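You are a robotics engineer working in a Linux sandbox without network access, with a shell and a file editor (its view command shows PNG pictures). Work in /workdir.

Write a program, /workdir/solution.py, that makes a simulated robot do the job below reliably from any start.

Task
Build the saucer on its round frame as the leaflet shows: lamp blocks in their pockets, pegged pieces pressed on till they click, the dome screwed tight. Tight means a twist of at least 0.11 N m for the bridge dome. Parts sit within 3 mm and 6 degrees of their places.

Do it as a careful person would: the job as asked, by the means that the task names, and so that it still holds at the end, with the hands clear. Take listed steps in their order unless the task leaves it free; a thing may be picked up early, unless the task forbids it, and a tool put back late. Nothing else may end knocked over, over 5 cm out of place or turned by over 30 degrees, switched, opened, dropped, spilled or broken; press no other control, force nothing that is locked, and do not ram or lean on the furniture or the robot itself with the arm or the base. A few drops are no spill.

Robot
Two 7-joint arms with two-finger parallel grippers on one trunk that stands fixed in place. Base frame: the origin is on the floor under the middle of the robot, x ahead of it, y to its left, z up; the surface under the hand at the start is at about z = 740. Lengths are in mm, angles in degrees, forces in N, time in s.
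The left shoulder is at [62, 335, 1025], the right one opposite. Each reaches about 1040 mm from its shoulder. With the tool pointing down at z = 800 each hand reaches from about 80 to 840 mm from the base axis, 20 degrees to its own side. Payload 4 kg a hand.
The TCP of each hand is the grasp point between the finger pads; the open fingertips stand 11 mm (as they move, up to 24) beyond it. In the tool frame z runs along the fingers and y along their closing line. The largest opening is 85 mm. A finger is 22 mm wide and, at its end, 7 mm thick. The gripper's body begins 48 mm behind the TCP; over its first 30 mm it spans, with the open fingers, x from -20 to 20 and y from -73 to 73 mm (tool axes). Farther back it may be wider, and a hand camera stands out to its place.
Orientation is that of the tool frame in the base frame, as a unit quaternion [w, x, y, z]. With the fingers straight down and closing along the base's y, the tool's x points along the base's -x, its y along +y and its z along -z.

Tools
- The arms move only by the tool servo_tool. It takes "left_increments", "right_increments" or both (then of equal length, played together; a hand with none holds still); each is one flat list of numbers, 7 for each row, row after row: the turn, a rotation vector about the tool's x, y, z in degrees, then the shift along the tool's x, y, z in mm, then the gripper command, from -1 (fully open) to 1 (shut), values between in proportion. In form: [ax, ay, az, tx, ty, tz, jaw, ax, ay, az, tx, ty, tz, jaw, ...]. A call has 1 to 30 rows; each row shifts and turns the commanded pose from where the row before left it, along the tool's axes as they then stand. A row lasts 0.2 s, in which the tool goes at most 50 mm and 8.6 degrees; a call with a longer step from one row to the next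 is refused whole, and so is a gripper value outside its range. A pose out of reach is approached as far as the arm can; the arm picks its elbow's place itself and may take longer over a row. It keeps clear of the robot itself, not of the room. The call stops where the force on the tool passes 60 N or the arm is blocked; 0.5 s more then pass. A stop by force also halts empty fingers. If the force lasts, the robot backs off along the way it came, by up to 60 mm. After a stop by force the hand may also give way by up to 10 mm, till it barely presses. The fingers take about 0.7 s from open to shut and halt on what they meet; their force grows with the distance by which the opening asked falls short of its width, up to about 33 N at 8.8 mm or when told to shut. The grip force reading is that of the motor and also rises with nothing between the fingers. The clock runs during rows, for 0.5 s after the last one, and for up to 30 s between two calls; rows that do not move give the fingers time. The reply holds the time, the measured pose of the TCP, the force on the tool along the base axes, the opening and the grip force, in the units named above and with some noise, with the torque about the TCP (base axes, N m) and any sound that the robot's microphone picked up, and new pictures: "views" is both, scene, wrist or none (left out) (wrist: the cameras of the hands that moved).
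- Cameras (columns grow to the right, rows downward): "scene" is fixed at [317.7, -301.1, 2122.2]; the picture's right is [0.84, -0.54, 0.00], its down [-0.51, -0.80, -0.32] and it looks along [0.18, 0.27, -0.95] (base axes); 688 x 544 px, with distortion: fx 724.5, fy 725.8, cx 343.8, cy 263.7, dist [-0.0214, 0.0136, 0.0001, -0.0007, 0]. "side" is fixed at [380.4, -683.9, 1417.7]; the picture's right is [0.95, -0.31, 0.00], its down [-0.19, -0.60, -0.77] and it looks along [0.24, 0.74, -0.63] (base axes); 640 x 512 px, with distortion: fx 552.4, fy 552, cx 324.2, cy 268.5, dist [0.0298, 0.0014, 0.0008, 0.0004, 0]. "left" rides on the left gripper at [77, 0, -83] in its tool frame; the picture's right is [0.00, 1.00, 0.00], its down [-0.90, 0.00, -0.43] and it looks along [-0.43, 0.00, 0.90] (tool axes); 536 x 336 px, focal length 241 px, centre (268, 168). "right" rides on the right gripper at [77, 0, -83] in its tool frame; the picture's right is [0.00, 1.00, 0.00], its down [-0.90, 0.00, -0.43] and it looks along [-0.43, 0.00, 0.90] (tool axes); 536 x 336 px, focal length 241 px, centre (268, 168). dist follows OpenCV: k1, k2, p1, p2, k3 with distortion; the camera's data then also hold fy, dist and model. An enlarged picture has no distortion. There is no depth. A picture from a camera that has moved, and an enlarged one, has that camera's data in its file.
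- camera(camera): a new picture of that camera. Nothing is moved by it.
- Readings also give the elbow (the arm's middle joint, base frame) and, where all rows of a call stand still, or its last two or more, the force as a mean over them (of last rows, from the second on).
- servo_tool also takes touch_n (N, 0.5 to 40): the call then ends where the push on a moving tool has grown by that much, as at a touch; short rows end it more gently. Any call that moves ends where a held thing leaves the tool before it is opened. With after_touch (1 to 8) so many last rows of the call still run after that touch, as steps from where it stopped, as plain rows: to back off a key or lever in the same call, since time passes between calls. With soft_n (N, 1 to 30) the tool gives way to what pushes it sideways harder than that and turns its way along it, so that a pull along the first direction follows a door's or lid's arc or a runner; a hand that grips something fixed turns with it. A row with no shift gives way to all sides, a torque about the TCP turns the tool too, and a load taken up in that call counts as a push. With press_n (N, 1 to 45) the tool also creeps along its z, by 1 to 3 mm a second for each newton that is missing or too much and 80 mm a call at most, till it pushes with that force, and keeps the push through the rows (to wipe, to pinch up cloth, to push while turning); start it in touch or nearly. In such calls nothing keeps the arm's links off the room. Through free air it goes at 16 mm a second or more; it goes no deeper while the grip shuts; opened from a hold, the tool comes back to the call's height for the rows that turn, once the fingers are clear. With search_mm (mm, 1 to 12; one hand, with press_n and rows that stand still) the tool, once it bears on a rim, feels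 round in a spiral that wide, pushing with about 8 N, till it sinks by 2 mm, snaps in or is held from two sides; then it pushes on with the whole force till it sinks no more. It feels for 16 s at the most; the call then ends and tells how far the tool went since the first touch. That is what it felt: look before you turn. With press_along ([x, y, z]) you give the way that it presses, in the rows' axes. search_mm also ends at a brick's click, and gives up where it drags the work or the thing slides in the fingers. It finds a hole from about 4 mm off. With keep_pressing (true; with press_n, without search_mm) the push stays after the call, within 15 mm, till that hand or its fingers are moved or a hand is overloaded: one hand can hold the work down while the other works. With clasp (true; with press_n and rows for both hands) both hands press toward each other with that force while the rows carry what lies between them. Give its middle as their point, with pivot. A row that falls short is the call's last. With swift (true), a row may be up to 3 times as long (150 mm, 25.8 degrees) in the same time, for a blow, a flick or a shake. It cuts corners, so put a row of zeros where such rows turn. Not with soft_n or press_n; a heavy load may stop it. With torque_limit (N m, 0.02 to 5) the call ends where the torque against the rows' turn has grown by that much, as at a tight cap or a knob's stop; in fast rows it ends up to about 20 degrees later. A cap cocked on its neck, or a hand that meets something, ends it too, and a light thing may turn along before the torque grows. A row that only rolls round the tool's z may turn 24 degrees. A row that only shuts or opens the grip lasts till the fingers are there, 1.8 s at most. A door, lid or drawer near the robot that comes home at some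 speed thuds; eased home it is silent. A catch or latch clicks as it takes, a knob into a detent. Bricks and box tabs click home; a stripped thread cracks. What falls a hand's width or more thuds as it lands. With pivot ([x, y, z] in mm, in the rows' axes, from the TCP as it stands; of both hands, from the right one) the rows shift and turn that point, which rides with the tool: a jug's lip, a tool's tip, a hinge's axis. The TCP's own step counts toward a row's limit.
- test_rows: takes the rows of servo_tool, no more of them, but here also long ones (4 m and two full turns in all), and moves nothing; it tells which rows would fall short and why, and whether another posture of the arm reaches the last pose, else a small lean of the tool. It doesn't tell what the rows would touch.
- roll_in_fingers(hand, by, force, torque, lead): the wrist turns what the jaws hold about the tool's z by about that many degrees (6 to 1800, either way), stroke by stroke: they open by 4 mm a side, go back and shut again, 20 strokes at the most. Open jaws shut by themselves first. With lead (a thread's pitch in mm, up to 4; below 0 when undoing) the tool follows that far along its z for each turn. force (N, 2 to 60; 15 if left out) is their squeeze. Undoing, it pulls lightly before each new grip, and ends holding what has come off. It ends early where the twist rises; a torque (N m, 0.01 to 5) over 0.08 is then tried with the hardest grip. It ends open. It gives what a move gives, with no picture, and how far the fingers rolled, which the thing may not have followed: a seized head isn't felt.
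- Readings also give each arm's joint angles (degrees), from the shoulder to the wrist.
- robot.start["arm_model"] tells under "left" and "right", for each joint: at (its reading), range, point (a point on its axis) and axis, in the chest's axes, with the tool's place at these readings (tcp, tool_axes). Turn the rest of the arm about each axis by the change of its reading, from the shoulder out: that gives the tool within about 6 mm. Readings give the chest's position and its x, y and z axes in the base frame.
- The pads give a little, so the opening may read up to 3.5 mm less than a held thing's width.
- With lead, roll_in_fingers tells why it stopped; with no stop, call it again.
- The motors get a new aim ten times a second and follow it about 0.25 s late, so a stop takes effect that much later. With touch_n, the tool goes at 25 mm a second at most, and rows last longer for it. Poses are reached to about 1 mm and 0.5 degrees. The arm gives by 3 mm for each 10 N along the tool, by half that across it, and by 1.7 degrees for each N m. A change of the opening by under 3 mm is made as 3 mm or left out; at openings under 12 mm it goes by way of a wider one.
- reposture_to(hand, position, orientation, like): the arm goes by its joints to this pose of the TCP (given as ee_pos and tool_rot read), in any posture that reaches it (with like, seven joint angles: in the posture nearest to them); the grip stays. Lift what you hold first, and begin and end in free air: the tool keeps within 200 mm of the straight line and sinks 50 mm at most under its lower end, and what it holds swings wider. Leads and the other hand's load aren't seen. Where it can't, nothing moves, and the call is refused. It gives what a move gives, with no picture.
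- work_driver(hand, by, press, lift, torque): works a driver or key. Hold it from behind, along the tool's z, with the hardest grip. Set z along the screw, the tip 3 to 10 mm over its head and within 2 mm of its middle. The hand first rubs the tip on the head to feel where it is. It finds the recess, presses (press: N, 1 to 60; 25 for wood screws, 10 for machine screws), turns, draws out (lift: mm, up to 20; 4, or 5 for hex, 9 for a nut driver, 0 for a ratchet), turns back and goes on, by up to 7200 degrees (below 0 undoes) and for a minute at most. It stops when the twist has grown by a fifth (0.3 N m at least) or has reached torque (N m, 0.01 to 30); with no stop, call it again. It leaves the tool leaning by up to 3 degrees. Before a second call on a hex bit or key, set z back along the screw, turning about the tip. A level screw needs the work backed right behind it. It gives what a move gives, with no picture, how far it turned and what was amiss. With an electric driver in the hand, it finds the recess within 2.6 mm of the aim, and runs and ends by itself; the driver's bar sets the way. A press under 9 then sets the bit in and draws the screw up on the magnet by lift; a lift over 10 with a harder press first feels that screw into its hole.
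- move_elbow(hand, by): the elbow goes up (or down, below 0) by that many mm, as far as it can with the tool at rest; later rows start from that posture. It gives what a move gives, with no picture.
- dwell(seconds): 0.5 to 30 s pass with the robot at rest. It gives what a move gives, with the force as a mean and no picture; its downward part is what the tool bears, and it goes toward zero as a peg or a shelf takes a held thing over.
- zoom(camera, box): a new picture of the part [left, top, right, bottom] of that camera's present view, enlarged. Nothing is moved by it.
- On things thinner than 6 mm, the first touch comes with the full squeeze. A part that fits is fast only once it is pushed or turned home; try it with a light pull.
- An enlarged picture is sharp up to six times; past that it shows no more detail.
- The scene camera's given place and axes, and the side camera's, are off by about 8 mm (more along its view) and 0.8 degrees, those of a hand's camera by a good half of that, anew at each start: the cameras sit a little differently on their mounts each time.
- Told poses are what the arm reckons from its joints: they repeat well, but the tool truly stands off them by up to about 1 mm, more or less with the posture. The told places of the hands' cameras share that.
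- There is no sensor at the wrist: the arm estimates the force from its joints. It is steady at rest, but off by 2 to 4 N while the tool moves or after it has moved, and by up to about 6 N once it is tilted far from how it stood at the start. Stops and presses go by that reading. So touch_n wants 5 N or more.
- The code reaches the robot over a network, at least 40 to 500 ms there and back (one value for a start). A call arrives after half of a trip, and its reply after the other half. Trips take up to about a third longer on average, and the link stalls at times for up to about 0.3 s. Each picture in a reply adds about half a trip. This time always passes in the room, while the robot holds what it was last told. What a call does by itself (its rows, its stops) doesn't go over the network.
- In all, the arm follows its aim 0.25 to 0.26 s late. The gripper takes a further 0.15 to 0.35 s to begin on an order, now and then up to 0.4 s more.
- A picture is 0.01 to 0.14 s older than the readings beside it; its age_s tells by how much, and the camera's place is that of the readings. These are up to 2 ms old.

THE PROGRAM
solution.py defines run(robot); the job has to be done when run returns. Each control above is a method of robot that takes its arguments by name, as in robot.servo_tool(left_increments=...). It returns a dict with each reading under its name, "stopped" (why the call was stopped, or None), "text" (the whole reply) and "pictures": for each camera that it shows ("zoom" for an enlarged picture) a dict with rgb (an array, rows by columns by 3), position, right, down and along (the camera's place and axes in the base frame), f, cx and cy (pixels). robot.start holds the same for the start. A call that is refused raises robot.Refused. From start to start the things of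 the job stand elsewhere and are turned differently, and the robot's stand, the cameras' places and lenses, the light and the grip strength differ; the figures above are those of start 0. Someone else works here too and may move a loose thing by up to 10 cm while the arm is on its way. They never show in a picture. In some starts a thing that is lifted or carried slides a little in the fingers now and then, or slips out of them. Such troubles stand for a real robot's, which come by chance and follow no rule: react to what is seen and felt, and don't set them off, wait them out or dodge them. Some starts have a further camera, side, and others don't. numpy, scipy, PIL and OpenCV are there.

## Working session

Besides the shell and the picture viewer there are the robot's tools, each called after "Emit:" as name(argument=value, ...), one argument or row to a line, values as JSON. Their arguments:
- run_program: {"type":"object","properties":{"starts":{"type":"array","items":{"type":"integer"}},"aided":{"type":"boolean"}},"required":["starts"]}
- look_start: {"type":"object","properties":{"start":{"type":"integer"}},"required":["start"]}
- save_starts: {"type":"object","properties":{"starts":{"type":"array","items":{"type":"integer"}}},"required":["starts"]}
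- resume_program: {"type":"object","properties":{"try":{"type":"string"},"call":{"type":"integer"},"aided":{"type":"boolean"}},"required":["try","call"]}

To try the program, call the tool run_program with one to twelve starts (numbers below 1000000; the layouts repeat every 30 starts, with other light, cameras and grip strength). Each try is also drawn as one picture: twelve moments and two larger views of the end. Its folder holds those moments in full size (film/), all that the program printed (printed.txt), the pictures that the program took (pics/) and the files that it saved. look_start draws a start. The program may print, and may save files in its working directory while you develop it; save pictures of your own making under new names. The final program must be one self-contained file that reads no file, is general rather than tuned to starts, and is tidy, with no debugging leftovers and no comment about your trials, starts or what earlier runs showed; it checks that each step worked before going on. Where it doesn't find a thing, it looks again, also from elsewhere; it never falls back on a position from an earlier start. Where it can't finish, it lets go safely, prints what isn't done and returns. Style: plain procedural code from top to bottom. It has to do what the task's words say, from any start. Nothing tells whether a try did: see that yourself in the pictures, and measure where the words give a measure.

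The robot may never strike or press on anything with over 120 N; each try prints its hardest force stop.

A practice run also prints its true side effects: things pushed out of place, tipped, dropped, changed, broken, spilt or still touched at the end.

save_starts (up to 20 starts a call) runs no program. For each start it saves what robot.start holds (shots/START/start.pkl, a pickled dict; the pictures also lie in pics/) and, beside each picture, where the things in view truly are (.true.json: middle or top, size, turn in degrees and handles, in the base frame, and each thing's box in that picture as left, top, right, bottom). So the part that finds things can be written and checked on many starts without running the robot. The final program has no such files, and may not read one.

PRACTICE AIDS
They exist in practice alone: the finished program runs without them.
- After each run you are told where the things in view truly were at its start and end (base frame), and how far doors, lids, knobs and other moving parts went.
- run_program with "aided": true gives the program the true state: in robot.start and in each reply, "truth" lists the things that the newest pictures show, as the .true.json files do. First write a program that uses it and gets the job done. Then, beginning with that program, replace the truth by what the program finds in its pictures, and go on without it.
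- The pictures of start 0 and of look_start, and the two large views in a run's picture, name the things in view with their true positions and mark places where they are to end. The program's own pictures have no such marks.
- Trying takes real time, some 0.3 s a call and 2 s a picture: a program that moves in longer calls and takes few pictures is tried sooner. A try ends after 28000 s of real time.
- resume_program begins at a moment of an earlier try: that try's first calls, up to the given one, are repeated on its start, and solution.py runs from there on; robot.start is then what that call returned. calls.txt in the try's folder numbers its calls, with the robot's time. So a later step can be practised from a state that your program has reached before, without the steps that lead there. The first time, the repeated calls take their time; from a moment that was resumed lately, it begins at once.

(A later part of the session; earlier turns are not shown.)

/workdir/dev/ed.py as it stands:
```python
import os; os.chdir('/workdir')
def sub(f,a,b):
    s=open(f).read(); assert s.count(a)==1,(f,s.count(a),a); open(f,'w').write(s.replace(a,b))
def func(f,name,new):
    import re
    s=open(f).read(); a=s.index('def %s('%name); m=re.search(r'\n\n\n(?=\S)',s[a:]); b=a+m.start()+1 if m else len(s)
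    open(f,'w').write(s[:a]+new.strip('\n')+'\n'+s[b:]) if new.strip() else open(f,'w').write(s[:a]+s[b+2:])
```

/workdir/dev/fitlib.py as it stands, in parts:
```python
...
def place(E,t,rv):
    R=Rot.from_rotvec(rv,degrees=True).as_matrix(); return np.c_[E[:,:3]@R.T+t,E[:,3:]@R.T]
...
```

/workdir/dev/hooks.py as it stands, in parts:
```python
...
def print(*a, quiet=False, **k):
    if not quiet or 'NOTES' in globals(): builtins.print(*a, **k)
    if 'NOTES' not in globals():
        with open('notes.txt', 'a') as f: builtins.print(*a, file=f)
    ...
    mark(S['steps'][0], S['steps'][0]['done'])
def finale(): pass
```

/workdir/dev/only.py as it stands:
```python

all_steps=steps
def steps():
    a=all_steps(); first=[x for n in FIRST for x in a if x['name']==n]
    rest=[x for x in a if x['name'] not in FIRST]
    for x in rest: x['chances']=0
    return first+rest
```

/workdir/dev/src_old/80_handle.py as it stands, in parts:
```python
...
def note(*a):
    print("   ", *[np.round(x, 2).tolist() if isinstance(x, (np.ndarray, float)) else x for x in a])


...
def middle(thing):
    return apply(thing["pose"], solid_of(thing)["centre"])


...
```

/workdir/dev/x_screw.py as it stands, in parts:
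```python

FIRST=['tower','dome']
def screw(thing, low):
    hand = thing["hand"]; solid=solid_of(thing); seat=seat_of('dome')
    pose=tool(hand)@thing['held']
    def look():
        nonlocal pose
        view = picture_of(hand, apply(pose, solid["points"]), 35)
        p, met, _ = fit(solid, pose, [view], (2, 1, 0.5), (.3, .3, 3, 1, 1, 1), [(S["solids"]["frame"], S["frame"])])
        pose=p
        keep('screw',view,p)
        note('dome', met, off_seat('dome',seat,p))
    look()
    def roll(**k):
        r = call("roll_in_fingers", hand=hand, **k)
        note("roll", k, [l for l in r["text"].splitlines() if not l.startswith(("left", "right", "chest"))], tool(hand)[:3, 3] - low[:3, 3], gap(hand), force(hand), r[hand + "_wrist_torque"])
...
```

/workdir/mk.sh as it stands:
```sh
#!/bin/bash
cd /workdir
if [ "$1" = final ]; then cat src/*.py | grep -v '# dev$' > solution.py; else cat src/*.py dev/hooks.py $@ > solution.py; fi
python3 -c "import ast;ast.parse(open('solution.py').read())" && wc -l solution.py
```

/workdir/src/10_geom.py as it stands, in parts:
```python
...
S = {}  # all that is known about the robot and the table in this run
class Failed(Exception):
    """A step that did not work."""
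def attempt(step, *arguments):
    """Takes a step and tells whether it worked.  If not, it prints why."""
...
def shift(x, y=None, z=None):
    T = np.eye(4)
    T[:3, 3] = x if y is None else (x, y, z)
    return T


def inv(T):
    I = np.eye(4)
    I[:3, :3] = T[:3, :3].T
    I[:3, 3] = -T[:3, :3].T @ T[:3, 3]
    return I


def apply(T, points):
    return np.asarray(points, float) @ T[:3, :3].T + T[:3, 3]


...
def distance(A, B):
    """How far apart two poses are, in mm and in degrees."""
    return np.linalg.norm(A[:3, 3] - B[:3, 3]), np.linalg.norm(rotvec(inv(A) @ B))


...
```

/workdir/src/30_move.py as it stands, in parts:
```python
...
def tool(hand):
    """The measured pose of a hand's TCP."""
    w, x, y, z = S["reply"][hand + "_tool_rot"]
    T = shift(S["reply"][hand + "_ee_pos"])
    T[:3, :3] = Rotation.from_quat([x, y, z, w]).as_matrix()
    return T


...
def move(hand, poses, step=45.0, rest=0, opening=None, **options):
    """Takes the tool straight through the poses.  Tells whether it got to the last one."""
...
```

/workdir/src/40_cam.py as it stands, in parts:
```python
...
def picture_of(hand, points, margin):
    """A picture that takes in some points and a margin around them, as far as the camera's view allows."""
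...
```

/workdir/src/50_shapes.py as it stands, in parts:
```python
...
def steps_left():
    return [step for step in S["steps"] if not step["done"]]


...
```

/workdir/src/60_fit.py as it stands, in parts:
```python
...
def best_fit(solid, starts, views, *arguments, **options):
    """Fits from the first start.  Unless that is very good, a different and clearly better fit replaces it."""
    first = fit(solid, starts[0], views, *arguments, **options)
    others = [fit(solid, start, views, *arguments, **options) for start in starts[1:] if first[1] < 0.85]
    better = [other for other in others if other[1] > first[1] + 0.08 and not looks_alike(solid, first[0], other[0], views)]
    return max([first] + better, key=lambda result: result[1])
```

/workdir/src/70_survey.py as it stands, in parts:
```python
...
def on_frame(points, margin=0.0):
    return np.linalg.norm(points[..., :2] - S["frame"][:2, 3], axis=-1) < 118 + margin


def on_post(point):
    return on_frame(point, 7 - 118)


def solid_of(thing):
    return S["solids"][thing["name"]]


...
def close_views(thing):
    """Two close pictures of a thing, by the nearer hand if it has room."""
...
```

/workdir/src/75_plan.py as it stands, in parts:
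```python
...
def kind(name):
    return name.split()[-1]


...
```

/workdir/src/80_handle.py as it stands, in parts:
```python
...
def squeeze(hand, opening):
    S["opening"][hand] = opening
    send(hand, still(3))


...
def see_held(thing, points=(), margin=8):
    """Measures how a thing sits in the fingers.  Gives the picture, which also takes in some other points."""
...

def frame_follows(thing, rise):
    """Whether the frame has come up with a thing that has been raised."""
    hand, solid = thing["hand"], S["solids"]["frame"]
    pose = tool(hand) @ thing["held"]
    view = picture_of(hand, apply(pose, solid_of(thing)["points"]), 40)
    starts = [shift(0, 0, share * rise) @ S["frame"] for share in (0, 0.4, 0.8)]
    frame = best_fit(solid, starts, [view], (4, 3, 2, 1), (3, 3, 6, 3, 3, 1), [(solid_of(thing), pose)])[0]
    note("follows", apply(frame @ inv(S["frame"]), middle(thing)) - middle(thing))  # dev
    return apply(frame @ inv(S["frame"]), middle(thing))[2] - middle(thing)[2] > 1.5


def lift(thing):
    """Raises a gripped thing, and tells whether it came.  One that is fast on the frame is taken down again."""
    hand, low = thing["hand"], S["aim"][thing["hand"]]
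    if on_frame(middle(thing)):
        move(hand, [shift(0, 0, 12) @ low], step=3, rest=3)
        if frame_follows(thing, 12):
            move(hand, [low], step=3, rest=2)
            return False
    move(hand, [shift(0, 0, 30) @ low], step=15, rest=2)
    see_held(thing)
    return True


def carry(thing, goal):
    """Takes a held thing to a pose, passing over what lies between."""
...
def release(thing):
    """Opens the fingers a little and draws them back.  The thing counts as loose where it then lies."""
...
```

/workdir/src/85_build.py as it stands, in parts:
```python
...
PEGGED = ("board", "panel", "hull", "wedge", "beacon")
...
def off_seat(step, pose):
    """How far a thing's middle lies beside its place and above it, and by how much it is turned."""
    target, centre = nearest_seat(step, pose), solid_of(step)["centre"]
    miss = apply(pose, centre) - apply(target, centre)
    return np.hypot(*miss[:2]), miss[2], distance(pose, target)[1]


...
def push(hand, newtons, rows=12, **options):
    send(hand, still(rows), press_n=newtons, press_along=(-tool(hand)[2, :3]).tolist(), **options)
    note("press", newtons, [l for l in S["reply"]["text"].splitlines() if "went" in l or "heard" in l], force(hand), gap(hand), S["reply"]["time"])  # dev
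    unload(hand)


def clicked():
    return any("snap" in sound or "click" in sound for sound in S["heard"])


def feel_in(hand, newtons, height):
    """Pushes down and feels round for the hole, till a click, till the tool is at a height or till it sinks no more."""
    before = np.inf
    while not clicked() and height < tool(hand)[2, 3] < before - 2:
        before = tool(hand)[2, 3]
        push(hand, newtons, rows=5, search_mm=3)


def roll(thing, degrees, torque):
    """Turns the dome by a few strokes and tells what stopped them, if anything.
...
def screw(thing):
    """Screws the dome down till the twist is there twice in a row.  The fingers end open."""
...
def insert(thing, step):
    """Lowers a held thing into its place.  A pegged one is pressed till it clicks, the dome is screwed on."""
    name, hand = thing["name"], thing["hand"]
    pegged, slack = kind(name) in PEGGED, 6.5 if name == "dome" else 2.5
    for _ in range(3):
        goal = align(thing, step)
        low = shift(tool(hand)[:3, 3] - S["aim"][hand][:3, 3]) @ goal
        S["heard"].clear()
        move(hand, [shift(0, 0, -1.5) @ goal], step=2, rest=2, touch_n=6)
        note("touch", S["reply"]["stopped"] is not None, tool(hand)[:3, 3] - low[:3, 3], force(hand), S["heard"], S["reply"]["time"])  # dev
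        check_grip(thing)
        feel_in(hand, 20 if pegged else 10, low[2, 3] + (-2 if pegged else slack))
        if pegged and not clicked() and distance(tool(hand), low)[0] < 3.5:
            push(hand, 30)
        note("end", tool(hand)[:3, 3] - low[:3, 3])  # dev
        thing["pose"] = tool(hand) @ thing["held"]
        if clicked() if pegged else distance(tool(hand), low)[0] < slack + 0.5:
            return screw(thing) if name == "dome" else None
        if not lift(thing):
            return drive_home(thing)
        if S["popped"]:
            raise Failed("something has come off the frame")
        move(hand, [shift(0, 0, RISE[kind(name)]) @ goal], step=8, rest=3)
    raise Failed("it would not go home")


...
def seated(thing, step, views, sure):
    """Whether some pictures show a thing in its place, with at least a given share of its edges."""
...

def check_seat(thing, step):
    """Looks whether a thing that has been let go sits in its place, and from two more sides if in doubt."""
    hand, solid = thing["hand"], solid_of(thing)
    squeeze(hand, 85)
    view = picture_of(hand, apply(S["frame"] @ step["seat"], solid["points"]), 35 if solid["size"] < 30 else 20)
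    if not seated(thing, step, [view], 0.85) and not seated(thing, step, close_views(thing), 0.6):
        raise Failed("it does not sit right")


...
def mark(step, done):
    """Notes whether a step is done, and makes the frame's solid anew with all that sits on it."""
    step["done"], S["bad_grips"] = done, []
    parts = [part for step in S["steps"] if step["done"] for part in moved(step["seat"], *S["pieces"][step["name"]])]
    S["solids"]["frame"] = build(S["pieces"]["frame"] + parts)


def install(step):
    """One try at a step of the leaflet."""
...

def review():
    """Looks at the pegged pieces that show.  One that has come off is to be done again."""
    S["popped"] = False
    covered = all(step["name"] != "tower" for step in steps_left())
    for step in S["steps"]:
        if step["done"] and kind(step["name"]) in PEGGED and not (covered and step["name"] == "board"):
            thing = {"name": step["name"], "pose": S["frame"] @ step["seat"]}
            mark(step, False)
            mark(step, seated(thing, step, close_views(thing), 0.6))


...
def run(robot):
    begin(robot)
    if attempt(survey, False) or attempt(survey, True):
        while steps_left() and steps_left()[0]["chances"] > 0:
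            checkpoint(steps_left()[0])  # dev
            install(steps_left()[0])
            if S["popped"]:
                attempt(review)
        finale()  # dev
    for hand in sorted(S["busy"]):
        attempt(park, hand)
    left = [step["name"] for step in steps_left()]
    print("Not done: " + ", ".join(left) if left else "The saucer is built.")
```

```bash
cd /workdir && cat > /tmp/e.py <<'E'
exec(open('/workdir/dev/ed.py').read())
f='src/85_build.py'
func(f,'feel_in','''
def feel_in(hand, newtons, height):
    """Pushes down and feels round for the hole, till a click, till the tool is under a height or sinks no more."""
    for _ in range(3):
        before = tool(hand)[2, 3]
        push(hand, newtons, rows=5, search_mm=3)
        if clicked() or not height < tool(hand)[2, 3] < before - 2:
            break
''')
sub(f,'''pegged, slack = kind(name) in PEGGED, 6.5 if name == "dome" else 2.5''','''pegged = kind(name) in PEGGED
    slack = 3.5 if pegged else 7 if name == "dome" else 2.7  # how high it may stand once it has found its way in''')
sub(f,'''        feel_in(hand, 20 if pegged else 10, low[2, 3] + (-2 if pegged else slack))
        if pegged and not clicked() and distance(tool(hand), low)[0] < 3.5:
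            push(hand, 30)
''','''        if not clicked() if pegged else tool(hand)[2, 3] > low[2, 3] + slack - 0.3:
            feel_in(hand, 20 if pegged else 10, low[2, 3] + slack)
        sunk_in = distance(tool(hand), low)[0] < slack
        if pegged and sunk_in and not clicked():
            push(hand, 30)
''')
sub(f,'''        if clicked() if pegged else distance(tool(hand), low)[0] < slack + 0.5:''','''        if clicked() if pegged else sunk_in:''')
func(f,'check_seat','''
def confirm_seat(thing, step):
    if not seated(thing, step, close_views(thing), 0.6):
        raise Failed("it does not sit right")


def check_seat(thing, step):
    """Looks whether a thing that has been let go sits in its place, and from two more sides if in doubt."""
    hand, solid = thing["hand"], solid_of(thing)
    squeeze(hand, 85)
    view = picture_of(hand, apply(S["frame"] @ step["seat"], solid["points"]), 35 if solid["size"] < 30 else 20)
    if not seated(thing, step, [view], 0.85):
        confirm_seat(thing, step)
''')
sub(f,'''            thing = {"name": step["name"], "pose": S["frame"] @ step["seat"]}
            mark(step, False)
            mark(step, seated(thing, step, close_views(thing), 0.6))''','''            mark(step, False)
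            mark(step, attempt(confirm_seat, {"name": step["name"], "pose": S["frame"] @ step["seat"]}, step))''')
sub(f,'                attempt(review)','                review()')
open('dev/x_review.py','w').write('''
def finale():
    if steps_left(): return
    print('20 review t', S['reply']['time'], quiet=True)
    review()
''')
open('dev/x_unscrew.py','w').write('''
FIRST=['tower','dome']
def finale():
    step=S['steps'][1]
    if not step['done']: return
    mark(step, False); step['chances']=4
    global sits
    old=sits; n=[0]
    def sits(step,pose):
        n[0]+=1
        return old(step,pose) and n[0]>1
    print('20 unscrew t', S['reply']['time'], quiet=True)
    while not step['done'] and step['chances']>0: install(step)
''')
E
python3 /tmp/e.py && ./mk.sh dev/only.py dev/x_unscrew.py
```

```text
2326 solution.py
```

Emit:
run_program(
  starts=[2,16,4],
)

```text
start 2: the program ran to its end; ended at 970 s after 267 calls; force stops 0; side effects: none; picture: runs/024_start2/film.png
truly, at the start (base frame, mm): window lamp block middle [397.0, 69.0, 756.0], turned -179.0 degrees; window lamp block middle [369.0, -33.0, 746.0], turned -88.0 degrees; window lamp block middle [361.0, -159.0, 752.0], turned 18.0 degrees; window lamp block middle [367.0, -216.0, 744.0], turned -76.0 degrees; window lamp block middle [382.0, -105.0, 756.0], turned 43.0 degrees; window lamp block middle [360.0, 111.0, 752.0], turned -137.0 degrees; bridge tower middle [445.0, -381.0, 764.0], turned 99.0 degrees; red hatch deck panel middle [538.0, 274.0, 757.0], turned -126.0 degrees; yellow hatch deck panel middle [435.0, 413.0, 757.0], turned 178.0 degrees; blue hatch deck panel middle [703.0, 459.0, 756.0], turned -97.0 degrees; green hatch deck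 panel middle [553.0, 431.0, 757.0], turned 104.0 degrees; orange hatch deck panel middle [631.0, 270.0, 757.0], turned 8.0 degrees; black hatch deck panel middle [440.0, 270.0, 757.0], turned -53.0 degrees; purple band hull piece middle [669.0, -169.0, 764.0], turned -103.0 degrees; white band hull piece middle [439.0, -155.0, 764.0], turned 87.0 degrees; teal band hull piece middle [537.0, -155.0, 764.0], turned -22.0 degrees
truly, at the end (base frame, mm): window lamp block middle [397.0, 69.0, 756.0], turned -179.0 degrees; window lamp block middle [369.0, -33.0, 746.0], turned -88.0 degrees; window lamp block middle [361.0, -159.0, 752.0], turned 18.0 degrees; window lamp block middle [367.0, -216.0, 744.0], turned -76.0 degrees; window lamp block middle [382.0, -105.0, 756.0], turned 43.0 degrees; window lamp block middle [360.0, 111.0, 752.0], turned -137.0 degrees; bridge tower middle [570.0, 60.0, 776.0], turned 10.0 degrees; red hatch deck panel middle [538.0, 274.0, 757.0], turned -126.0 degrees; yellow hatch deck panel middle [435.0, 413.0, 757.0], turned 178.0 degrees; blue hatch deck panel middle [703.0, 460.0, 755.0], turned -96.0 degrees; green hatch deck panel middle [553.0, 431.0, 757.0], turned 104.0 degrees; orange hatch deck panel middle [631.0, 270.0, 757.0], turned 8.0 degrees; black hatch deck panel middle [440.0, 270.0, 757.0], turned -53.0 degrees; purple band hull piece middle [669.0, -169.0, 764.0], turned -103.0 degrees; white band hull piece middle [440.0, -155.0, 764.0], turned 87.0 degrees; teal band hull piece middle [537.0, -155.0, 764.0], turned -22.0 degrees
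Not done: lamp, lamp, lamp, lamp, lamp, lamp, board, yellow panel, blue panel, red panel, black panel, orange panel, green panel, teal hull, white hull, purple hull, wedge, beacon

start 16: the program ran to its end; ended at 1046 s after 275 calls; force stops 0; side effects: none; picture: runs/024_start16/film.png
truly, at the start (base frame, mm): window lamp block middle [430.0, 206.0, 756.0], turned -1.0 degrees; window lamp block middle [454.0, 15.0, 756.0], turned -142.0 degrees; window lamp block middle [435.0, -117.0, 756.0], turned -31.0 degrees; window lamp block middle [431.0, -167.0, 756.0], turned -32.0 degrees; window lamp block middle [419.0, -224.0, 746.0], turned 109.0 degrees; window lamp block middle [459.0, -71.0, 756.0], turned 66.0 degrees; bridge tower middle [649.0, -466.0, 768.0], turned -28.0 degrees; red hatch deck panel middle [588.0, 124.0, 757.0], turned -126.0 degrees; yellow hatch deck panel middle [443.0, 299.0, 757.0], turned 28.0 degrees; blue hatch deck panel middle [777.0, 263.0, 754.0], turned -20.0 degrees; green hatch deck panel middle [586.0, 268.0, 757.0], turned 64.0 degrees; orange hatch deck panel middle [681.0, 120.0, 757.0], turned 8.0 degrees; black hatch deck panel middle [490.0, 120.0, 757.0], turned -53.0 degrees; purple band hull piece middle [717.0, -318.0, 764.0], turned 92.0 degrees; white band hull piece middle [489.0, -305.0, 764.0], turned 87.0 degrees; teal band hull piece middle [587.0, -305.0, 764.0], turned -22.0 degrees
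truly, at the end (base frame, mm): window lamp block middle [430.0, 206.0, 756.0], turned -1.0 degrees; window lamp block middle [454.0, 15.0, 756.0], turned -142.0 degrees; window lamp block middle [435.0, -117.0, 756.0], turned -31.0 degrees; window lamp block middle [431.0, -167.0, 756.0], turned -32.0 degrees; window lamp block middle [419.0, -224.0, 746.0], turned 109.0 degrees; window lamp block middle [459.0, -71.0, 756.0], turned 66.0 degrees; bridge tower middle [621.0, -90.0, 776.0], turned 154.0 degrees; red hatch deck panel middle [588.0, 124.0, 757.0], turned -126.0 degrees; yellow hatch deck panel middle [443.0, 299.0, 757.0], turned 28.0 degrees; blue hatch deck panel middle [777.0, 264.0, 754.0], turned -21.0 degrees; green hatch deck panel middle [586.0, 268.0, 757.0], turned 64.0 degrees; orange hatch deck panel middle [681.0, 120.0, 757.0], turned 8.0 degrees; black hatch deck panel middle [490.0, 120.0, 757.0], turned -53.0 degrees; purple band hull piece middle [718.0, -318.0, 764.0], turned 92.0 degrees; white band hull piece middle [490.0, -305.0, 764.0], turned 87.0 degrees; teal band hull piece middle [587.0, -305.0, 764.0], turned -22.0 degrees
Not done: lamp, lamp, lamp, lamp, lamp, lamp, board, yellow panel, blue panel, red panel, black panel, orange panel, green panel, teal hull, white hull, purple hull, wedge, beacon

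start 4: the program ran to its end; ended at 1213 s after 383 calls; force stops 0; side effects: none; picture: runs/024_start4/film.png
truly, at the start (base frame, mm): window lamp block middle [455.0, 89.0, 756.0], turned -89.0 degrees; window lamp block middle [419.0, -57.0, 744.0], turned 104.0 degrees; window lamp block middle [456.0, 31.0, 756.0], turned 0.0 degrees; window lamp block middle [457.0, -101.0, 756.0], turned -89.0 degrees; window lamp block middle [508.0, -221.0, 756.0], turned 47.0 degrees; window lamp block middle [488.0, -161.0, 756.0], turned 55.0 degrees; bridge tower middle [657.0, -400.0, 768.0], turned -127.0 degrees; red hatch deck panel middle [588.0, 224.0, 757.0], turned -126.0 degrees; yellow hatch deck panel middle [485.0, 363.0, 757.0], turned 178.0 degrees; blue hatch deck panel middle [684.0, 357.0, 757.0], turned 115.0 degrees; green hatch deck panel middle [586.0, 368.0, 757.0], turned 64.0 degrees; orange hatch deck panel middle [734.0, 188.0, 757.0], turned -94.0 degrees; black hatch deck panel middle [490.0, 220.0, 757.0], turned -53.0 degrees; purple band hull piece middle [710.0, -215.0, 764.0], turned -101.0 degrees; white band hull piece middle [416.0, -207.0, 761.0], turned -82.0 degrees; teal band hull piece middle [587.0, -205.0, 764.0], turned -22.0 degrees
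truly, at the end (base frame, mm): window lamp block middle [455.0, 89.0, 756.0], turned -89.0 degrees; window lamp block middle [419.0, -57.0, 744.0], turned 104.0 degrees; window lamp block middle [456.0, 31.0, 756.0], turned 0.0 degrees; window lamp block middle [457.0, -101.0, 756.0], turned -89.0 degrees; window lamp block middle [508.0, -221.0, 756.0], turned 47.0 degrees; window lamp block middle [488.0, -161.0, 756.0], turned 55.0 degrees; bridge tower middle [619.0, 10.0, 776.0], turned 115.0 degrees; red hatch deck panel middle [588.0, 224.0, 757.0], turned -126.0 degrees; yellow hatch deck panel middle [485.0, 363.0, 757.0], turned 178.0 degrees; blue hatch deck panel middle [684.0, 357.0, 757.0], turned 115.0 degrees; green hatch deck panel middle [586.0, 368.0, 757.0], turned 64.0 degrees; orange hatch deck panel middle [734.0, 188.0, 757.0], turned -94.0 degrees; black hatch deck panel middle [490.0, 220.0, 757.0], turned -53.0 degrees; purple band hull piece middle [710.0, -215.0, 764.0], turned -101.0 degrees; white band hull piece middle [414.0, -208.0, 761.0], turned -81.0 degrees; teal band hull piece middle [587.0, -205.0, 764.0], turned -22.0 degrees
tower: the arm was stopped on its way
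it slipped out of the fingers
tower: it does not sit right
Not done: lamp, lamp, lamp, lamp, lamp, lamp, board, yellow panel, blue panel, red panel, black panel, orange panel, green panel, teal hull, white hull, purple hull, wedge, beacon
```

```bash
cd /workdir && for s in 2 4; do echo == $s; awk '/^0 tower/,0' runs/024_start$s/notes.txt | sed -e "s/'fingers rolled: //; s/the twist at the wrist rose to the torque asked for/TWIST/" | grep -v '!! stopped roll' | cut -c1-200; done; grep roll runs/024_start16/notes.txt | sed -e "s/'fingers rolled: //; s/the twist at the wrist rose to the torque asked for/TWIST/" | grep -v '!! stopped roll' | cut -c1-200
```

```text
== 2
0 tower t 206.4 cpu 31
    inspect tower right 0.89 [0.89, 0.89, 0.88, 0.88, 0.88, 0.88, 0.28, 0.27] [445.98, -383.16, 772.66] 13.52
    mat 0.77 [0.41, -0.04, -0.01]
    sits 460.16 -12.03 13.46
    pregrasp right 0 70 13.57 0.84 [0.09, -0.27, -0.15]
    down None [-0.48, -1.31, 0.97] [0.7, -1.4, 0.9]
    gap 53.2 54 [0.6, -1.5, 0.4]
    held 53.2 0.83 [0.71, 0.04, 0.43] [-0.02, 0.06, -0.01]
    held 53.2 0.91 [-0.04, 0.03, -0.07] [0.03, -0.06, -0.01]
    frame 0.86 [0.11, -0.18, -0.23] 0.14
    room 20.0 True 0.01
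    align 1.15 62.62 0.61
    held 53.2 0.86 [-0.02, 0.02, 0.02] [-0.03, 0.01, -0.01]
    frame 0.86 [-0.06, 0.24, 0.09] 0.13
    room 20.0 True 0.02
    align 0.66 49.16 0.2
    touch False [0.23, -0.15, 0.86] [0.2, -0.8, 2.2] [] 239.5
    end [0.23, -0.15, 0.86]
    frame 0.84 [-0.28, -0.05, 0.06] 0.16
    placed 0.79 1
    sits 0.23 0.67 0.2
    frame 0.86 [0.1, 0.08, -0.13] 0.22
    placed 0.76 2
    sits 0.3 0.42 0.44
1 dome t 251.2 cpu 34
    inspect dome right 0.76 [0.76, 0.73, 0.73, 0.71, 0.7, 0.64, 0.62, 0.53] [695.37, -279.58, 757.14] 8.27
    mat 0.71 [0.55, 0.0, 0.02]
    sits 361.99 -43.27 0.0
    pregrasp right 0 48 0.11 0.91 [0.55, 0.0, -0.05]
    down None [-0.39, 0.34, -0.26] [0.3, -1.6, 1.3]
    gap 31.9 32 [0.2, -1.6, 1.2]
    held 31.9 0.73 [-0.1, 0.06, -0.07] [0.66, -0.43, 0.0]
    held 31.9 0.75 [-0.15, 0.05, 0.2] [-0.02, -0.31, -0.0]
    frame 0.84 [0.15, -0.19, 0.07] 0.12
    room 3.77 True 0.98
    align 0.11 21.92 0.24
    held 31.9 0.83 [-0.09, -0.04, 0.12] [0.15, -0.16, 0.0]
    frame 0.83 [-0.09, 0.08, -0.25] 0.14
    room 3.81 True 1.21
    align 0.4 12.35 0.44
    touch True [-0.14, 0.05, 4.75] [-0.1, -0.5, 2.0] [] 282.7
    end [-0.14, 0.05, 4.75]
    roll ['time: 314.7', 320.0', 'strokes: 3'] [-0.46, -0.01, 7.69] 47.7
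    roll ['time: 348.7', 320.0', 'strokes: 4'] [-0.46, 0.69, 2.49] 47.7
    roll ['time: 382.1', 320.0', 'strokes: 4'] [-0.66, 0.49, 1.89] 47.7
    roll ['time: 405.1', 320.0', 'strokes: 3'] [-0.46, 0.19, 2.39] 47.7
    roll ['time: 433.2', 146.0', 'strokes: 3', 'stopped: TWIST'] [-0.96, 0.89, 2.79] 47.7
    roll ['time: 446.5', 2.0', 'strokes: 2', 'stopped: TWIST'] [-0.56, 0.69, 3.39] 47.7
    frame 0.82 [-0.15, -0.06, 0.29] 0.14
    placed 0.91 1
    sits 0.07 0.79 0.28
20 unscrew t 451.3
    frame 0.65 [570.21, 60.54, 748.26] 0.17
    found yellow panel 0.93 [438.73, 410.45, 758.02] 1.3
    found blue panel 0.94 [699.97, 454.72, 753.87] 11.48
    found red panel 0.93 [536.12, 270.62, 759.91] 0.62
    found orange panel 0.92 [633.62, 270.87, 759.3] 0.19
    found green panel 0.93 [556.26, 425.08, 759.14] 0.54
    found teal hull 0.91 [541.3, -155.34, 764.0] 0.09
    found purple hull 0.91 [671.2, -166.07, 764.2] 0.69
    found black panel 0.96 [438.9, 270.88, 759.61] 1.48
    found white hull 0.94 [441.48, -155.54, 764.07] 0.36
    found board 0.89 [445.13, -288.33, 760.42] 1.51
    found beacon 0.82 [759.11, -91.51, 747.39] 2.07
    inspect wedge right 0.74 [0.74, 0.74, 0.5, 0.49, 0.47, 0.46, 0.45, 0.41] [568.53, -415.05, 757.58] 126.63
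    mat 0.69 [0.0, -0.34, -0.0]
    found wedge 0.58 [568.51, -415.06, 757.5] 126.64
    inspect lamp right 0.86 [0.86, 0.86, 0.65, 0.65, 0.42, 0.42, 0.41, 0.39] [367.14, -215.75, 743.52] 88.1
    mat 0.83 [-1.1, -0.0, -0.03]
    found lamp 0.91 [367.14, -215.74, 743.54] 90.0
    inspect lamp right 0.88 [0.88, 0.87, 0.6, 0.57, 0.51, 0.51, 0.47, 0.45] [396.81, 68.57, 755.12] 1.24
    found lamp 0.9 [396.81, 68.53, 755.12] 0.0
    inspect lamp right 0.83 [0.83, 0.83, 0.67, 0.54, 0.33, 0.32, 0.31, 0.27] [361.87, -160.36, 750.93] 91.46
    mat 0.85 [0.11, 0.0, -0.05]
    found lamp 0.9 [361.87, -160.35, 750.92] 90.0
    inspect lamp left 0.85 [0.85, 0.85, 0.56, 0.45, 0.43, 0.42, 0.39, 0.36] [360.92, 109.95, 752.58] 88.75
    mat 0.7 [0.02, -0.0, 0.07]
    found lamp 0.9 [360.92, 109.95, 752.59] 90.0
    inspect lamp left 0.92 [0.92, 0.92, 0.54, 0.54, 0.5, 0.48, 0.48, 0.47] [369.28, -34.53, 746.64] 0.37
    mat 0.77 [0.18, -0.0, 0.11]
    found lamp 0.9 [369.28, -34.53, 746.65] 0.0
    inspect lamp right 0.92 [0.92, 0.9, 0.6, 0.58, 0.47, 0.45, 0.42, 0.4] [381.89, -105.19, 754.66] 0.2
    mat 0.6 [-0.37, 0.0, -0.08]
    found lamp 0.74 [381.89, -105.19, 754.66] 0.0
    inspect dome right 0.79 [0.79, 0.77, 0.76, 0.6, 0.57, 0.55, 0.47, 0.42] [570.51, 60.22, 800.13] 3.31
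    found dome 0.72 [570.51, 60.23, 800.1] 0.0
    inspect dome right 0.79 [0.79, 0.78, 0.77, 0.6, 0.56, 0.54, 0.42, 0.4] [570.31, 60.18, 799.83] 3.1
    sits 0.33 -0.64 0.0
    pregrasp left 0 41 0.36 0.69 [-0.01, -0.2, -0.0]
    down None [0.03, 1.78, 1.06] [-0.8, 0.9, -1.3]
    gap 31.2 32 [-2.7, 1.1, 1.8]
    roll ['time: 629.3', -320.0', 'strokes: 3'] [0.09, -0.44, 2.8] 46.7
    roll ['time: 670.9', -320.0', 'strokes: 4'] [0.09, -0.54, 5.1] 46.7
    roll ['time: 699.5', -320.0', 'strokes: 3'] [-0.11, -0.34, 4.3] 46.7
    roll ['time: 738.1', -320.0', 'strokes: 3'] [-0.01, -0.94, 4.1] 46.7
    roll ['time: 759.6', -230.0', 'strokes: 2', 'stopped: it has come off its thread and is still held'] [-0.21, -0.04, 7.9] 30.8
    follows [0.28, -0.99, 0.89]
    held 30.8 0.52 [-1.41, 0.13, -1.39] [0.02, -1.43, 0.0]
    reposture_to left
    held 30.8 0.77 [0.02, -0.13, -1.0] [-0.03, -1.55, -0.0]
    frame 0.85 [0.2, -1.31, 0.74] -0.03
    room 1.01 True 2.98
    align 0.9 25.26 1.5
    held 30.8 0.82 [0.24, 0.01, -0.43] [-0.05, 0.32, -0.0]
    frame 0.85 [0.33, -0.16, 0.21] -0.04
    room 0.63 True 2.66
    align 0.76 12.78 0.23
    touch True [-0.32, -0.31, 7.38] [0.3, -2.2, -1.7] [] 784.9
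    press 10 ['the left tool went since the first touch: [0.0, 2.0, -4.3]'] [1.3, -0.4, -0.4] 30.8 796.6
    end [-0.02, 1.69, 2.88]
    roll ['time: 828.4', 320.0', 'strokes: 4'] [-0.74, 2.03, 1.25] 46.0
    roll ['time: 852.2', 320.0', 'strokes: 3'] [-0.24, 1.53, 2.15] 46.7
    roll ['time: 885.2', 320.0', 'strokes: 3'] [-0.94, 0.73, 3.45] 46.7
    roll ['time: 918.0', 320.0', 'strokes: 3'] [-0.84, 0.63, 2.65] 46.7
    roll ['time: 946.9', 149.0', 'strokes: 4', 'stopped: TWIST'] [-0.94, 1.33, 3.95] 46.7
    roll ['time: 960.1', 2.0', 'strokes: 2', 'stopped: TWIST'] [-0.84, 1.63, 3.25] 47.1
    frame 0.83 [-0.26, 0.19, 0.08] 0.03
    placed 0.93 1
    sits 0.21 0.82 0.47
Not done: lamp, lamp, lamp, lamp, lamp, lamp, board, yellow panel, blue panel, red panel, black panel, orange panel, green panel, teal hull, white hull, purple hull, wedge, beacon
== 4
0 tower t 204.2 cpu 30
    inspect tower right 0.91 [0.91, 0.91, 0.91, 0.9, 0.9, 0.9, 0.3, 0.28] [658.56, -398.48, 777.29] 0.51
    mat 0.93 [-0.0, -0.88, 0.0]
    sits 412.12 -6.58 0.07
    pregrasp right 0 70 0.0 0.86 [0.05, -0.55, -0.43]
    down None [-0.27, 1.81, -1.4] [-1.3, 0.7, -1.4]
    gap 53.9 54 [-1.4, 0.9, -1.3]
    held 53.9 0.82 [0.0, -0.22, 0.42] [0.33, -0.11, 0.02]
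    !! stopped servo_tool stopped in row 23 (right hand): the held thing left the tool; the commanded pose is now the measured one
tower: the arm was stopped on its way
it slipped out of the fingers
    inspect tower right 0.1 [] [659.9, -398.69, 776.27] 3.05
    frame 0.76 [620.31, 11.04, 751.09] 0.01
    found yellow panel 0.94 [488.96, 362.51, 757.51] 1.34
    found blue panel 0.96 [684.34, 362.49, 757.81] 0.93
    found red panel 0.94 [586.3, 222.58, 758.92] 0.51
    found orange panel 0.82 [735.55, 183.75, 756.68] 1.29
    found green panel 0.95 [586.64, 362.39, 758.02] 0.92
    found teal hull 0.91 [591.62, -203.07, 764.22] 0.33
    found purple hull 0.94 [713.6, -210.53, 764.05] 1.1
    found black panel 0.95 [488.74, 222.78, 759.1] 0.59
    found white hull 0.96 [416.31, -206.07, 759.56] 16.16
    inspect tower right 0.42 [0.41, 0.39, 0.38, 0.37, 0.37, 0.36, 0.36, 0.31] [494.49, -366.45, 781.4] 22.53
    inspect tower left 0.24 [0.23, 0.23, 0.2] [460.74, 213.07, 781.07] 16.51
    found board 0.93 [569.61, -373.15, 758.31] 0.73
    found dome 0.7 [757.47, -320.49, 752.96] 32.26
    found beacon 0.8 [912.77, -265.97, 745.23] 1.31
    found wedge 0.88 [486.82, -367.55, 772.35] 2.77
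    inspect lamp right 0.87 [0.87, 0.87, 0.6, 0.58, 0.48, 0.48, 0.47, 0.47] [509.0, -220.29, 754.1] 0.5
    found lamp 0.88 [508.99, -220.28, 754.09] 0.0
    inspect lamp right 0.91 [0.91, 0.91, 0.62, 0.5, 0.49, 0.46, 0.46, 0.46] [489.07, -159.9, 755.09] 1.44
    found lamp 0.87 [489.07, -159.9, 755.08] 0.0
    inspect lamp right 0.87 [0.87, 0.87, 0.72, 0.72, 0.49, 0.47, 0.46, 0.4] [419.92, -55.48, 743.57] 87.9
    mat 0.89 [-0.11, -0.0, -0.05]
    found lamp 0.84 [419.91, -55.48, 743.57] 90.0
    inspect lamp right 0.92 [0.92, 0.92, 0.61, 0.6, 0.58, 0.58, 0.52, 0.49] [457.33, 33.15, 756.27] 0.94
    found lamp 0.77 [457.32, 33.15, 756.26] 0.0
    inspect lamp left 0.9 [0.9, 0.9, 0.61, 0.56, 0.56, 0.54, 0.53, 0.52] [455.06, 90.01, 756.7] 0.47
    found lamp 0.76 [455.06, 90.01, 756.7] 0.0
    inspect lamp right 0.9 [0.9, 0.9, 0.62, 0.51, 0.51, 0.51, 0.44, 0.43] [458.21, -99.3, 754.95] 4.49
    found lamp 0.73 [458.21, -99.29, 754.95] 0.0
    inspect tower right 0.86 [0.65, 0.65, 0.62, 0.57, 0.56, 0.56, 0.47, 0.43] [618.78, 17.78, 792.85] 26.96
    found tower 0.88 [618.77, 17.78, 792.79] 26.91
    inspect tower right 0.87 [0.65, 0.65, 0.6, 0.57, 0.55, 0.54, 0.48, 0.46] [618.92, 17.59, 792.67] 26.97
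    sits 6.73 8.72 26.92
    pregrasp left 0 70 26.63 0.8 [-1.0, -1.93, 0.89]
    down None [-2.31, -1.37, -0.49] [1.2, -0.3, 2.3]
    gap 53.1 54 [1.2, -0.2, 2.3]
    follows [-0.4, -0.12, 1.57]
    press 30 [] [0.0, 1.8, 23.1] 52.8 408.2
    frame 0.86 [-0.39, -0.46, 1.6] 0.05
    placed 0.36 1
    sits 8.68 -2.35 1.46
    frame 0.9 [0.1, 0.2, 0.0] 0.03
    placed 0.38 2
    sits 7.86 0.83 1.42
tower: it does not sit right
    inspect tower left 0.86 [0.86, 0.71, 0.7, 0.7, 0.67, 0.63, 0.48, 0.45] [615.43, 16.88, 794.34] 24.08
    sits 7.63 8.88 24.12
    pregrasp left 0 70 24.12 0.9 [-0.04, 0.04, -0.28]
    down None [-1.79, 0.17, -2.84] [1.1, 0.3, 1.0]
    gap 53.6 54 [1.3, 0.4, 1.0]
    follows [-0.13, -0.06, -0.18]
    held 53.6 0.9 [0.27, -0.34, -0.31] [2.77, 0.04, -0.03]
    held 53.6 0.9 [0.03, -0.02, -0.01] [0.14, -0.02, -0.01]
    frame 0.92 [0.18, 0.11, 0.17] -0.05
    room 20.0 True 2.92
    align 1.97 59.15 0.04
    held 53.6 0.91 [0.01, 0.0, -0.03] [0.01, 0.05, 0.01]
    frame 0.91 [-0.32, 0.09, 0.11] -0.05
    room 20.0 True 2.92
    align 0.52 48.86 0.09
    touch False [0.51, -0.14, 0.36] [0.9, 0.5, 2.7] [] 456.3
    end [0.51, -0.14, 0.36]
    frame 0.88 [0.27, -0.2, -0.08] -0.01
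    placed 0.83 1
    sits 0.28 0.45 0.24
    frame 0.89 [-0.2, 0.02, -0.42] 0.01
    placed 0.82 2
    sits 0.31 0.33 0.17
1 dome t 469.7 cpu 63
    inspect dome right 0.8 [0.8, 0.62, 0.6, 0.6, 0.6, 0.59, 0.56, 0.56] [757.37, -320.73, 752.17] 27.81
    mat 0.78 [-0.83, 0.0, -0.0]
    sits 358.84 -48.85 27.79
    detour [('right', 32, 39.0, [507.0, -109.0, 749.0], 0)]
    pregrasp right 39.0 48 2.06 0.91 [0.23, -0.16, 0.12]
    down None [0.55, -0.8, -0.3] [-2.1, -0.8, -0.8]
    gap 30.7 32 [-2.0, -0.7, -0.7]
    held 30.7 0.85 [0.22, -0.12, -0.49] [0.07, -0.73, 0.05]
    held 30.7 0.88 [-0.03, 0.07, -0.02] [0.12, -0.37, 0.08]
    lowered stopped in row 7 (right hand): the force on the tool changed by as much as was asked; the commanded pose now lies on the row's line, as far along as the tool got [0.38, 0.54, 2.08] [-2.5, 
    inspect dome right 0.81 [0.81, 0.8, 0.8, 0.79, 0.74, 0.73, 0.63, 0.62] [508.51, -108.36, 757.42] 8.24
    sits 163.09 -43.65 0.0
    pregrasp right 0 48 0.16 0.88 [-0.77, 1.18, -0.42]
    down None [-0.13, -0.3, -0.29] [-0.9, -0.2, -1.0]
    gap 30.7 32 [-0.9, -0.3, -1.4]
    held 30.7 0.84 [-0.23, -0.11, 0.99] [0.07, -0.14, -0.0]
    held 30.7 0.8 [-0.21, -0.06, 0.28] [-0.08, -0.21, -0.0]
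    frame 0.84 [0.81, 0.87, -1.3] 0.02
    room 5.09 True 0.35
    align 1.0 24.64 0.39
    held 30.7 0.86 [-0.14, -0.01, 0.21] [0.13, -0.19, 0.0]
    frame 0.84 [-0.06, -0.11, -0.01] 0.03
    room 5.23 True 0.55
    align 0.57 12.09 0.13
    touch True [-0.23, -0.55, 5.09] [-0.3, -0.2, 0.2] [] 542.1
    end [-0.23, -0.55, 5.09]
    roll ['time: 574.2', 320.0', 'strokes: 3'] [0.1, -0.46, 8.26] 47.3
    roll ['time: 608.0', 320.0', 'strokes: 4'] [-0.0, -0.66, 1.86] 47.3
    roll ['time: 641.4', 320.0', 'strokes: 4'] [-0.3, -0.26, 2.46] 47.3
    roll ['time: 664.9', 320.0', 'strokes: 3'] [-0.4, -0.76, 3.16] 47.3
    roll ['time: 693.1', 146.0', 'strokes: 3', 'stopped: TWIST'] [-0.5, -0.36, 2.86] 47.3
    roll ['time: 705.8', 2.0', 'strokes: 2', 'stopped: TWIST'] [0.4, -0.96, 3.16] 47.3
    frame 0.8 [0.14, 0.31, -0.31] 0.11
    placed 0.93 1
    sits 0.19 0.66 0.3
20 unscrew t 710.7
    frame 0.77 [620.1, 11.29, 751.08] 0.05
    found yellow panel 0.94 [488.86, 362.59, 757.68] 1.31
    found blue panel 0.95 [684.72, 362.64, 757.26] 0.64
    found red panel 0.95 [586.12, 222.74, 759.15] 0.44
    found orange panel 0.82 [735.72, 183.6, 756.59] 1.24
    found green panel 0.96 [586.55, 362.5, 758.13] 0.96
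    found teal hull 0.91 [591.59, -202.89, 764.33] 0.32
    found purple hull 0.95 [713.64, -210.62, 763.95] 0.99
    found black panel 0.95 [488.61, 222.97, 759.26] 0.87
    found white hull 0.95 [415.33, -206.44, 759.69] 15.7
    found board 0.93 [569.53, -373.08, 758.22] 0.73
    found beacon 0.78 [912.54, -266.11, 745.44] 0.09
    found wedge 0.89 [486.64, -367.2, 772.89] 2.55
    inspect lamp right 0.92 [0.92, 0.92, 0.7, 0.61, 0.58, 0.46, 0.44, 0.44] [509.81, -219.94, 755.73] 4.52
    found lamp 0.93 [509.79, -219.96, 755.72] 0.0
    inspect lamp left 0.93 [0.93, 0.93, 0.63, 0.56, 0.54, 0.49, 0.46, 0.45] [455.17, 89.64, 756.26] 0.31
    found lamp 0.87 [455.17, 89.64, 756.26] 0.0
    inspect lamp left 0.89 [0.89, 0.89, 0.67, 0.67, 0.53, 0.47, 0.46, 0.4] [418.79, -56.27, 745.39] 88.05
    mat 0.56 [0.04, 0.0, 0.02]
    found lamp 0.83 [418.79, -56.27, 745.39] 90.0
    inspect lamp right 0.88 [0.88, 0.88, 0.62, 0.53, 0.51, 0.48, 0.47, 0.45] [489.05, -160.15, 755.25] 1.53
    found lamp 0.82 [489.04, -160.16, 755.24] 0.0
    inspect lamp right 0.9 [0.9, 0.9, 0.61, 0.61, 0.59, 0.57, 0.49, 0.47] [457.33, 33.0, 755.69] 1.06
    found lamp 0.78 [457.33, 33.0, 755.69] 0.0
    inspect lamp right 0.94 [0.94, 0.94, 0.69, 0.6, 0.59, 0.57, 0.46, 0.45] [457.98, -99.05, 755.04] 0.46
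    found lamp 0.78 [457.98, -99.05, 755.04] 0.0
    inspect dome right 0.85 [0.83, 0.75, 0.75, 0.65, 0.53, 0.43, 0.43, 0.4] [620.79, 12.08, 800.43] 0.56
    found dome 0.78 [620.79, 12.09, 800.42] 0.0
    inspect dome right 0.8 [0.8, 0.76, 0.75, 0.65, 0.58, 0.49, 0.43, 0.4] [620.73, 12.19, 799.51] 3.38
    sits 1.05 -0.16 0.0
    pregrasp left 0 41 0.23 0.71 [-0.7, -0.18, -0.04]
    down None [-1.3, 0.79, -1.33] [-0.2, 0.3, 0.9]
    gap 31.3 32 [0.3, 0.3, 1.1]
    roll ['time: 878.2', -320.0', 'strokes: 3'] [-0.7, -1.69, 2.25] 47.3
    roll ['time: 916.4', -320.0', 'strokes: 3'] [-0.8, -1.49, 4.65] 47.3
    roll ['time: 958.6', -320.0', 'strokes: 4'] [-0.5, -1.49, 4.35] 47.3
    roll ['time: 987.6', -320.0', 'strokes: 3'] [-0.4, -1.49, 3.25] 47.3
    roll ['time: 1008.6', -200.0', 'strokes: 2', 'stopped: it has come off its thread and is still held'] [0.1, -2.29, 8.35] 30.7
    follows [-0.38, -0.52, 1.51]
    roll ['time: 1036.8', 320.0', 'strokes: 3'] [1.3, -1.09, 8.05] 46.1
    roll ['time: 1060.4', 320.0', 'strokes: 3'] [-0.1, -0.79, 2.55] 47.3
    roll ['time: 1093.7', 320.0', 'strokes: 3'] [-0.4, -1.19, 2.55] 47.3
    roll ['time: 1127.6', 320.0', 'strokes: 4'] [-0.5, -0.99, 3.45] 47.3
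    roll ['time: 1150.8', 320.0', 'strokes: 3'] [-0.4, -1.29, 2.75] 47.3
    roll ['time: 1179.1', 151.0', 'strokes: 3', 'stopped: TWIST'] [-0.6, -1.29, 3.45] 47.3
    roll ['time: 1192.6', 2.0', 'strokes: 2', 'stopped: TWIST'] [0.8, 0.81, 3.15] 47.3
    frame 0.88 [-0.32, -0.43, 1.81] 0.02
    placed 0.81 1
    sits 0.23 -0.72 1.34
    frame 0.87 [0.1, 0.09, -0.41] 0.04
    placed 0.81 2
    sits 0.24 -0.27 2.88
Not done: lamp, lamp, lamp, lamp, lamp, lamp, board, yellow panel, blue panel, red panel, black panel, orange panel, green panel, teal hull, white hull, purple hull, wedge, beacon
    roll ['time: 387.6', 320.0', 'strokes: 3'] [-0.06, 0.14, 7.96] 48.0
    roll ['time: 422.1', 320.0', 'strokes: 4'] [0.04, 0.04, 3.26] 47.5
    roll ['time: 446.4', 320.0', 'strokes: 3'] [0.14, -0.26, 3.96] 47.5
    roll ['time: 480.3', 320.0', 'strokes: 3'] [0.34, 0.04, 3.76] 47.5
    roll ['time: 509.5', 166.0', 'strokes: 3', 'stopped: TWIST'] [-0.16, -0.36, 3.26] 47.2
    roll ['time: 523.1', 1.0', 'strokes: 2', 'stopped: TWIST'] [-0.66, 0.54, 3.56] 47.2
    roll ['time: 708.0', -320.0', 'strokes: 3'] [0.9, -0.41, 5.36] 47.5
    roll ['time: 737.0', -320.0', 'strokes: 3'] [1.0, -0.41, 2.56] 47.5
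    roll ['time: 775.8', -320.0', 'strokes: 3'] [0.9, -1.01, 3.76] 47.5
    roll ['time: 814.9', -320.0', 'strokes: 3'] [0.8, -1.31, 3.66] 47.2
    roll ['time: 837.7', -260.0', 'strokes: 2', 'stopped: it has come off its thread and is still held'] [0.5, -1.11, 8.86] 31.2
    roll ['time: 899.7', 320.0', 'strokes: 4'] [-0.61, 0.43, 4.72] 47.2
    roll ['time: 933.9', 320.0', 'strokes: 4'] [-0.71, -0.47, 3.22] 47.2
    roll ['time: 958.4', 320.0', 'strokes: 3'] [-0.11, 0.13, 3.52] 47.2
    roll ['time: 992.2', 320.0', 'strokes: 3'] [-0.11, -0.37, 4.12] 47.2
    roll ['time: 1020.6', 151.0', 'strokes: 3', 'stopped: TWIST'] [-0.91, 0.03, 2.02] 47.2
    roll ['time: 1034.4', 1.0', 'strokes: 2', 'stopped: TWIST'] [-1.01, 0.03, 3.22] 47.2
```

```bash
cd /workdir && cat > /tmp/e.py <<'E'
exec(open('/workdir/dev/ed.py').read())
f='src/80_handle.py'
func(f,'frame_follows','''
def frame_height(thing, rises):
    """How high the frame stands under a gripped thing.  It is looked for at some rises over its place."""
    hand, solid = thing["hand"], S["solids"]["frame"]
    pose = tool(hand) @ thing["held"]
    view = picture_of(hand, apply(pose, solid_of(thing)["points"]), 40)
    starts = [shift(0, 0, rise) @ S["frame"] for rise in rises]
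    frame = best_fit(solid, starts, [view], (4, 3, 2, 1), (3, 3, 6, 3, 3, 1), [(solid_of(thing), pose)])[0]
    note("follows", apply(frame @ inv(S["frame"]), middle(thing)) - middle(thing))  # dev
    return apply(frame @ inv(S["frame"]), middle(thing))[2]
''')
func(f,'lift','''
def lift(thing):
    """Raises a gripped thing, and tells whether it came.  One that takes the frame along is taken down again."""
    hand, low = thing["hand"], S["aim"][thing["hand"]]
    if on_frame(middle(thing)):
        before = frame_height(thing, [0])
        move(hand, [shift(0, 0, 12) @ low], step=3, rest=3)
        if frame_height(thing, [0, 5, 10]) > before + 1.7:
            move(hand, [low], step=3, rest=2)
            return False
    move(hand, [shift(0, 0, 30) @ low], step=15, rest=2)
    see_held(thing)
    return True
''')
f='src/85_build.py'
sub(f,'''            return drive_home(thing)
''','''            return drive_home(thing, step)
''')
sub(f,'''        drive_home(thing)
    step''','''        drive_home(thing, step)
    step''')
func(f,'drive_home','''
def drive_home(thing, step):
    """Finishes a gripped thing that already holds on the frame."""
    beside, _, turned = off_seat(step, thing["pose"])
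    if thing["name"] == "dome" and on_post(middle(thing)):
        screw(thing)
    elif beside < 4 and turned < 8:
        push(thing["hand"], 30)
    else:
        release(thing)
        raise Failed("it is stuck")
''')
E
python3 /tmp/e.py && ./mk.sh dev/x_review.py
```

```text
2316 solution.py
```

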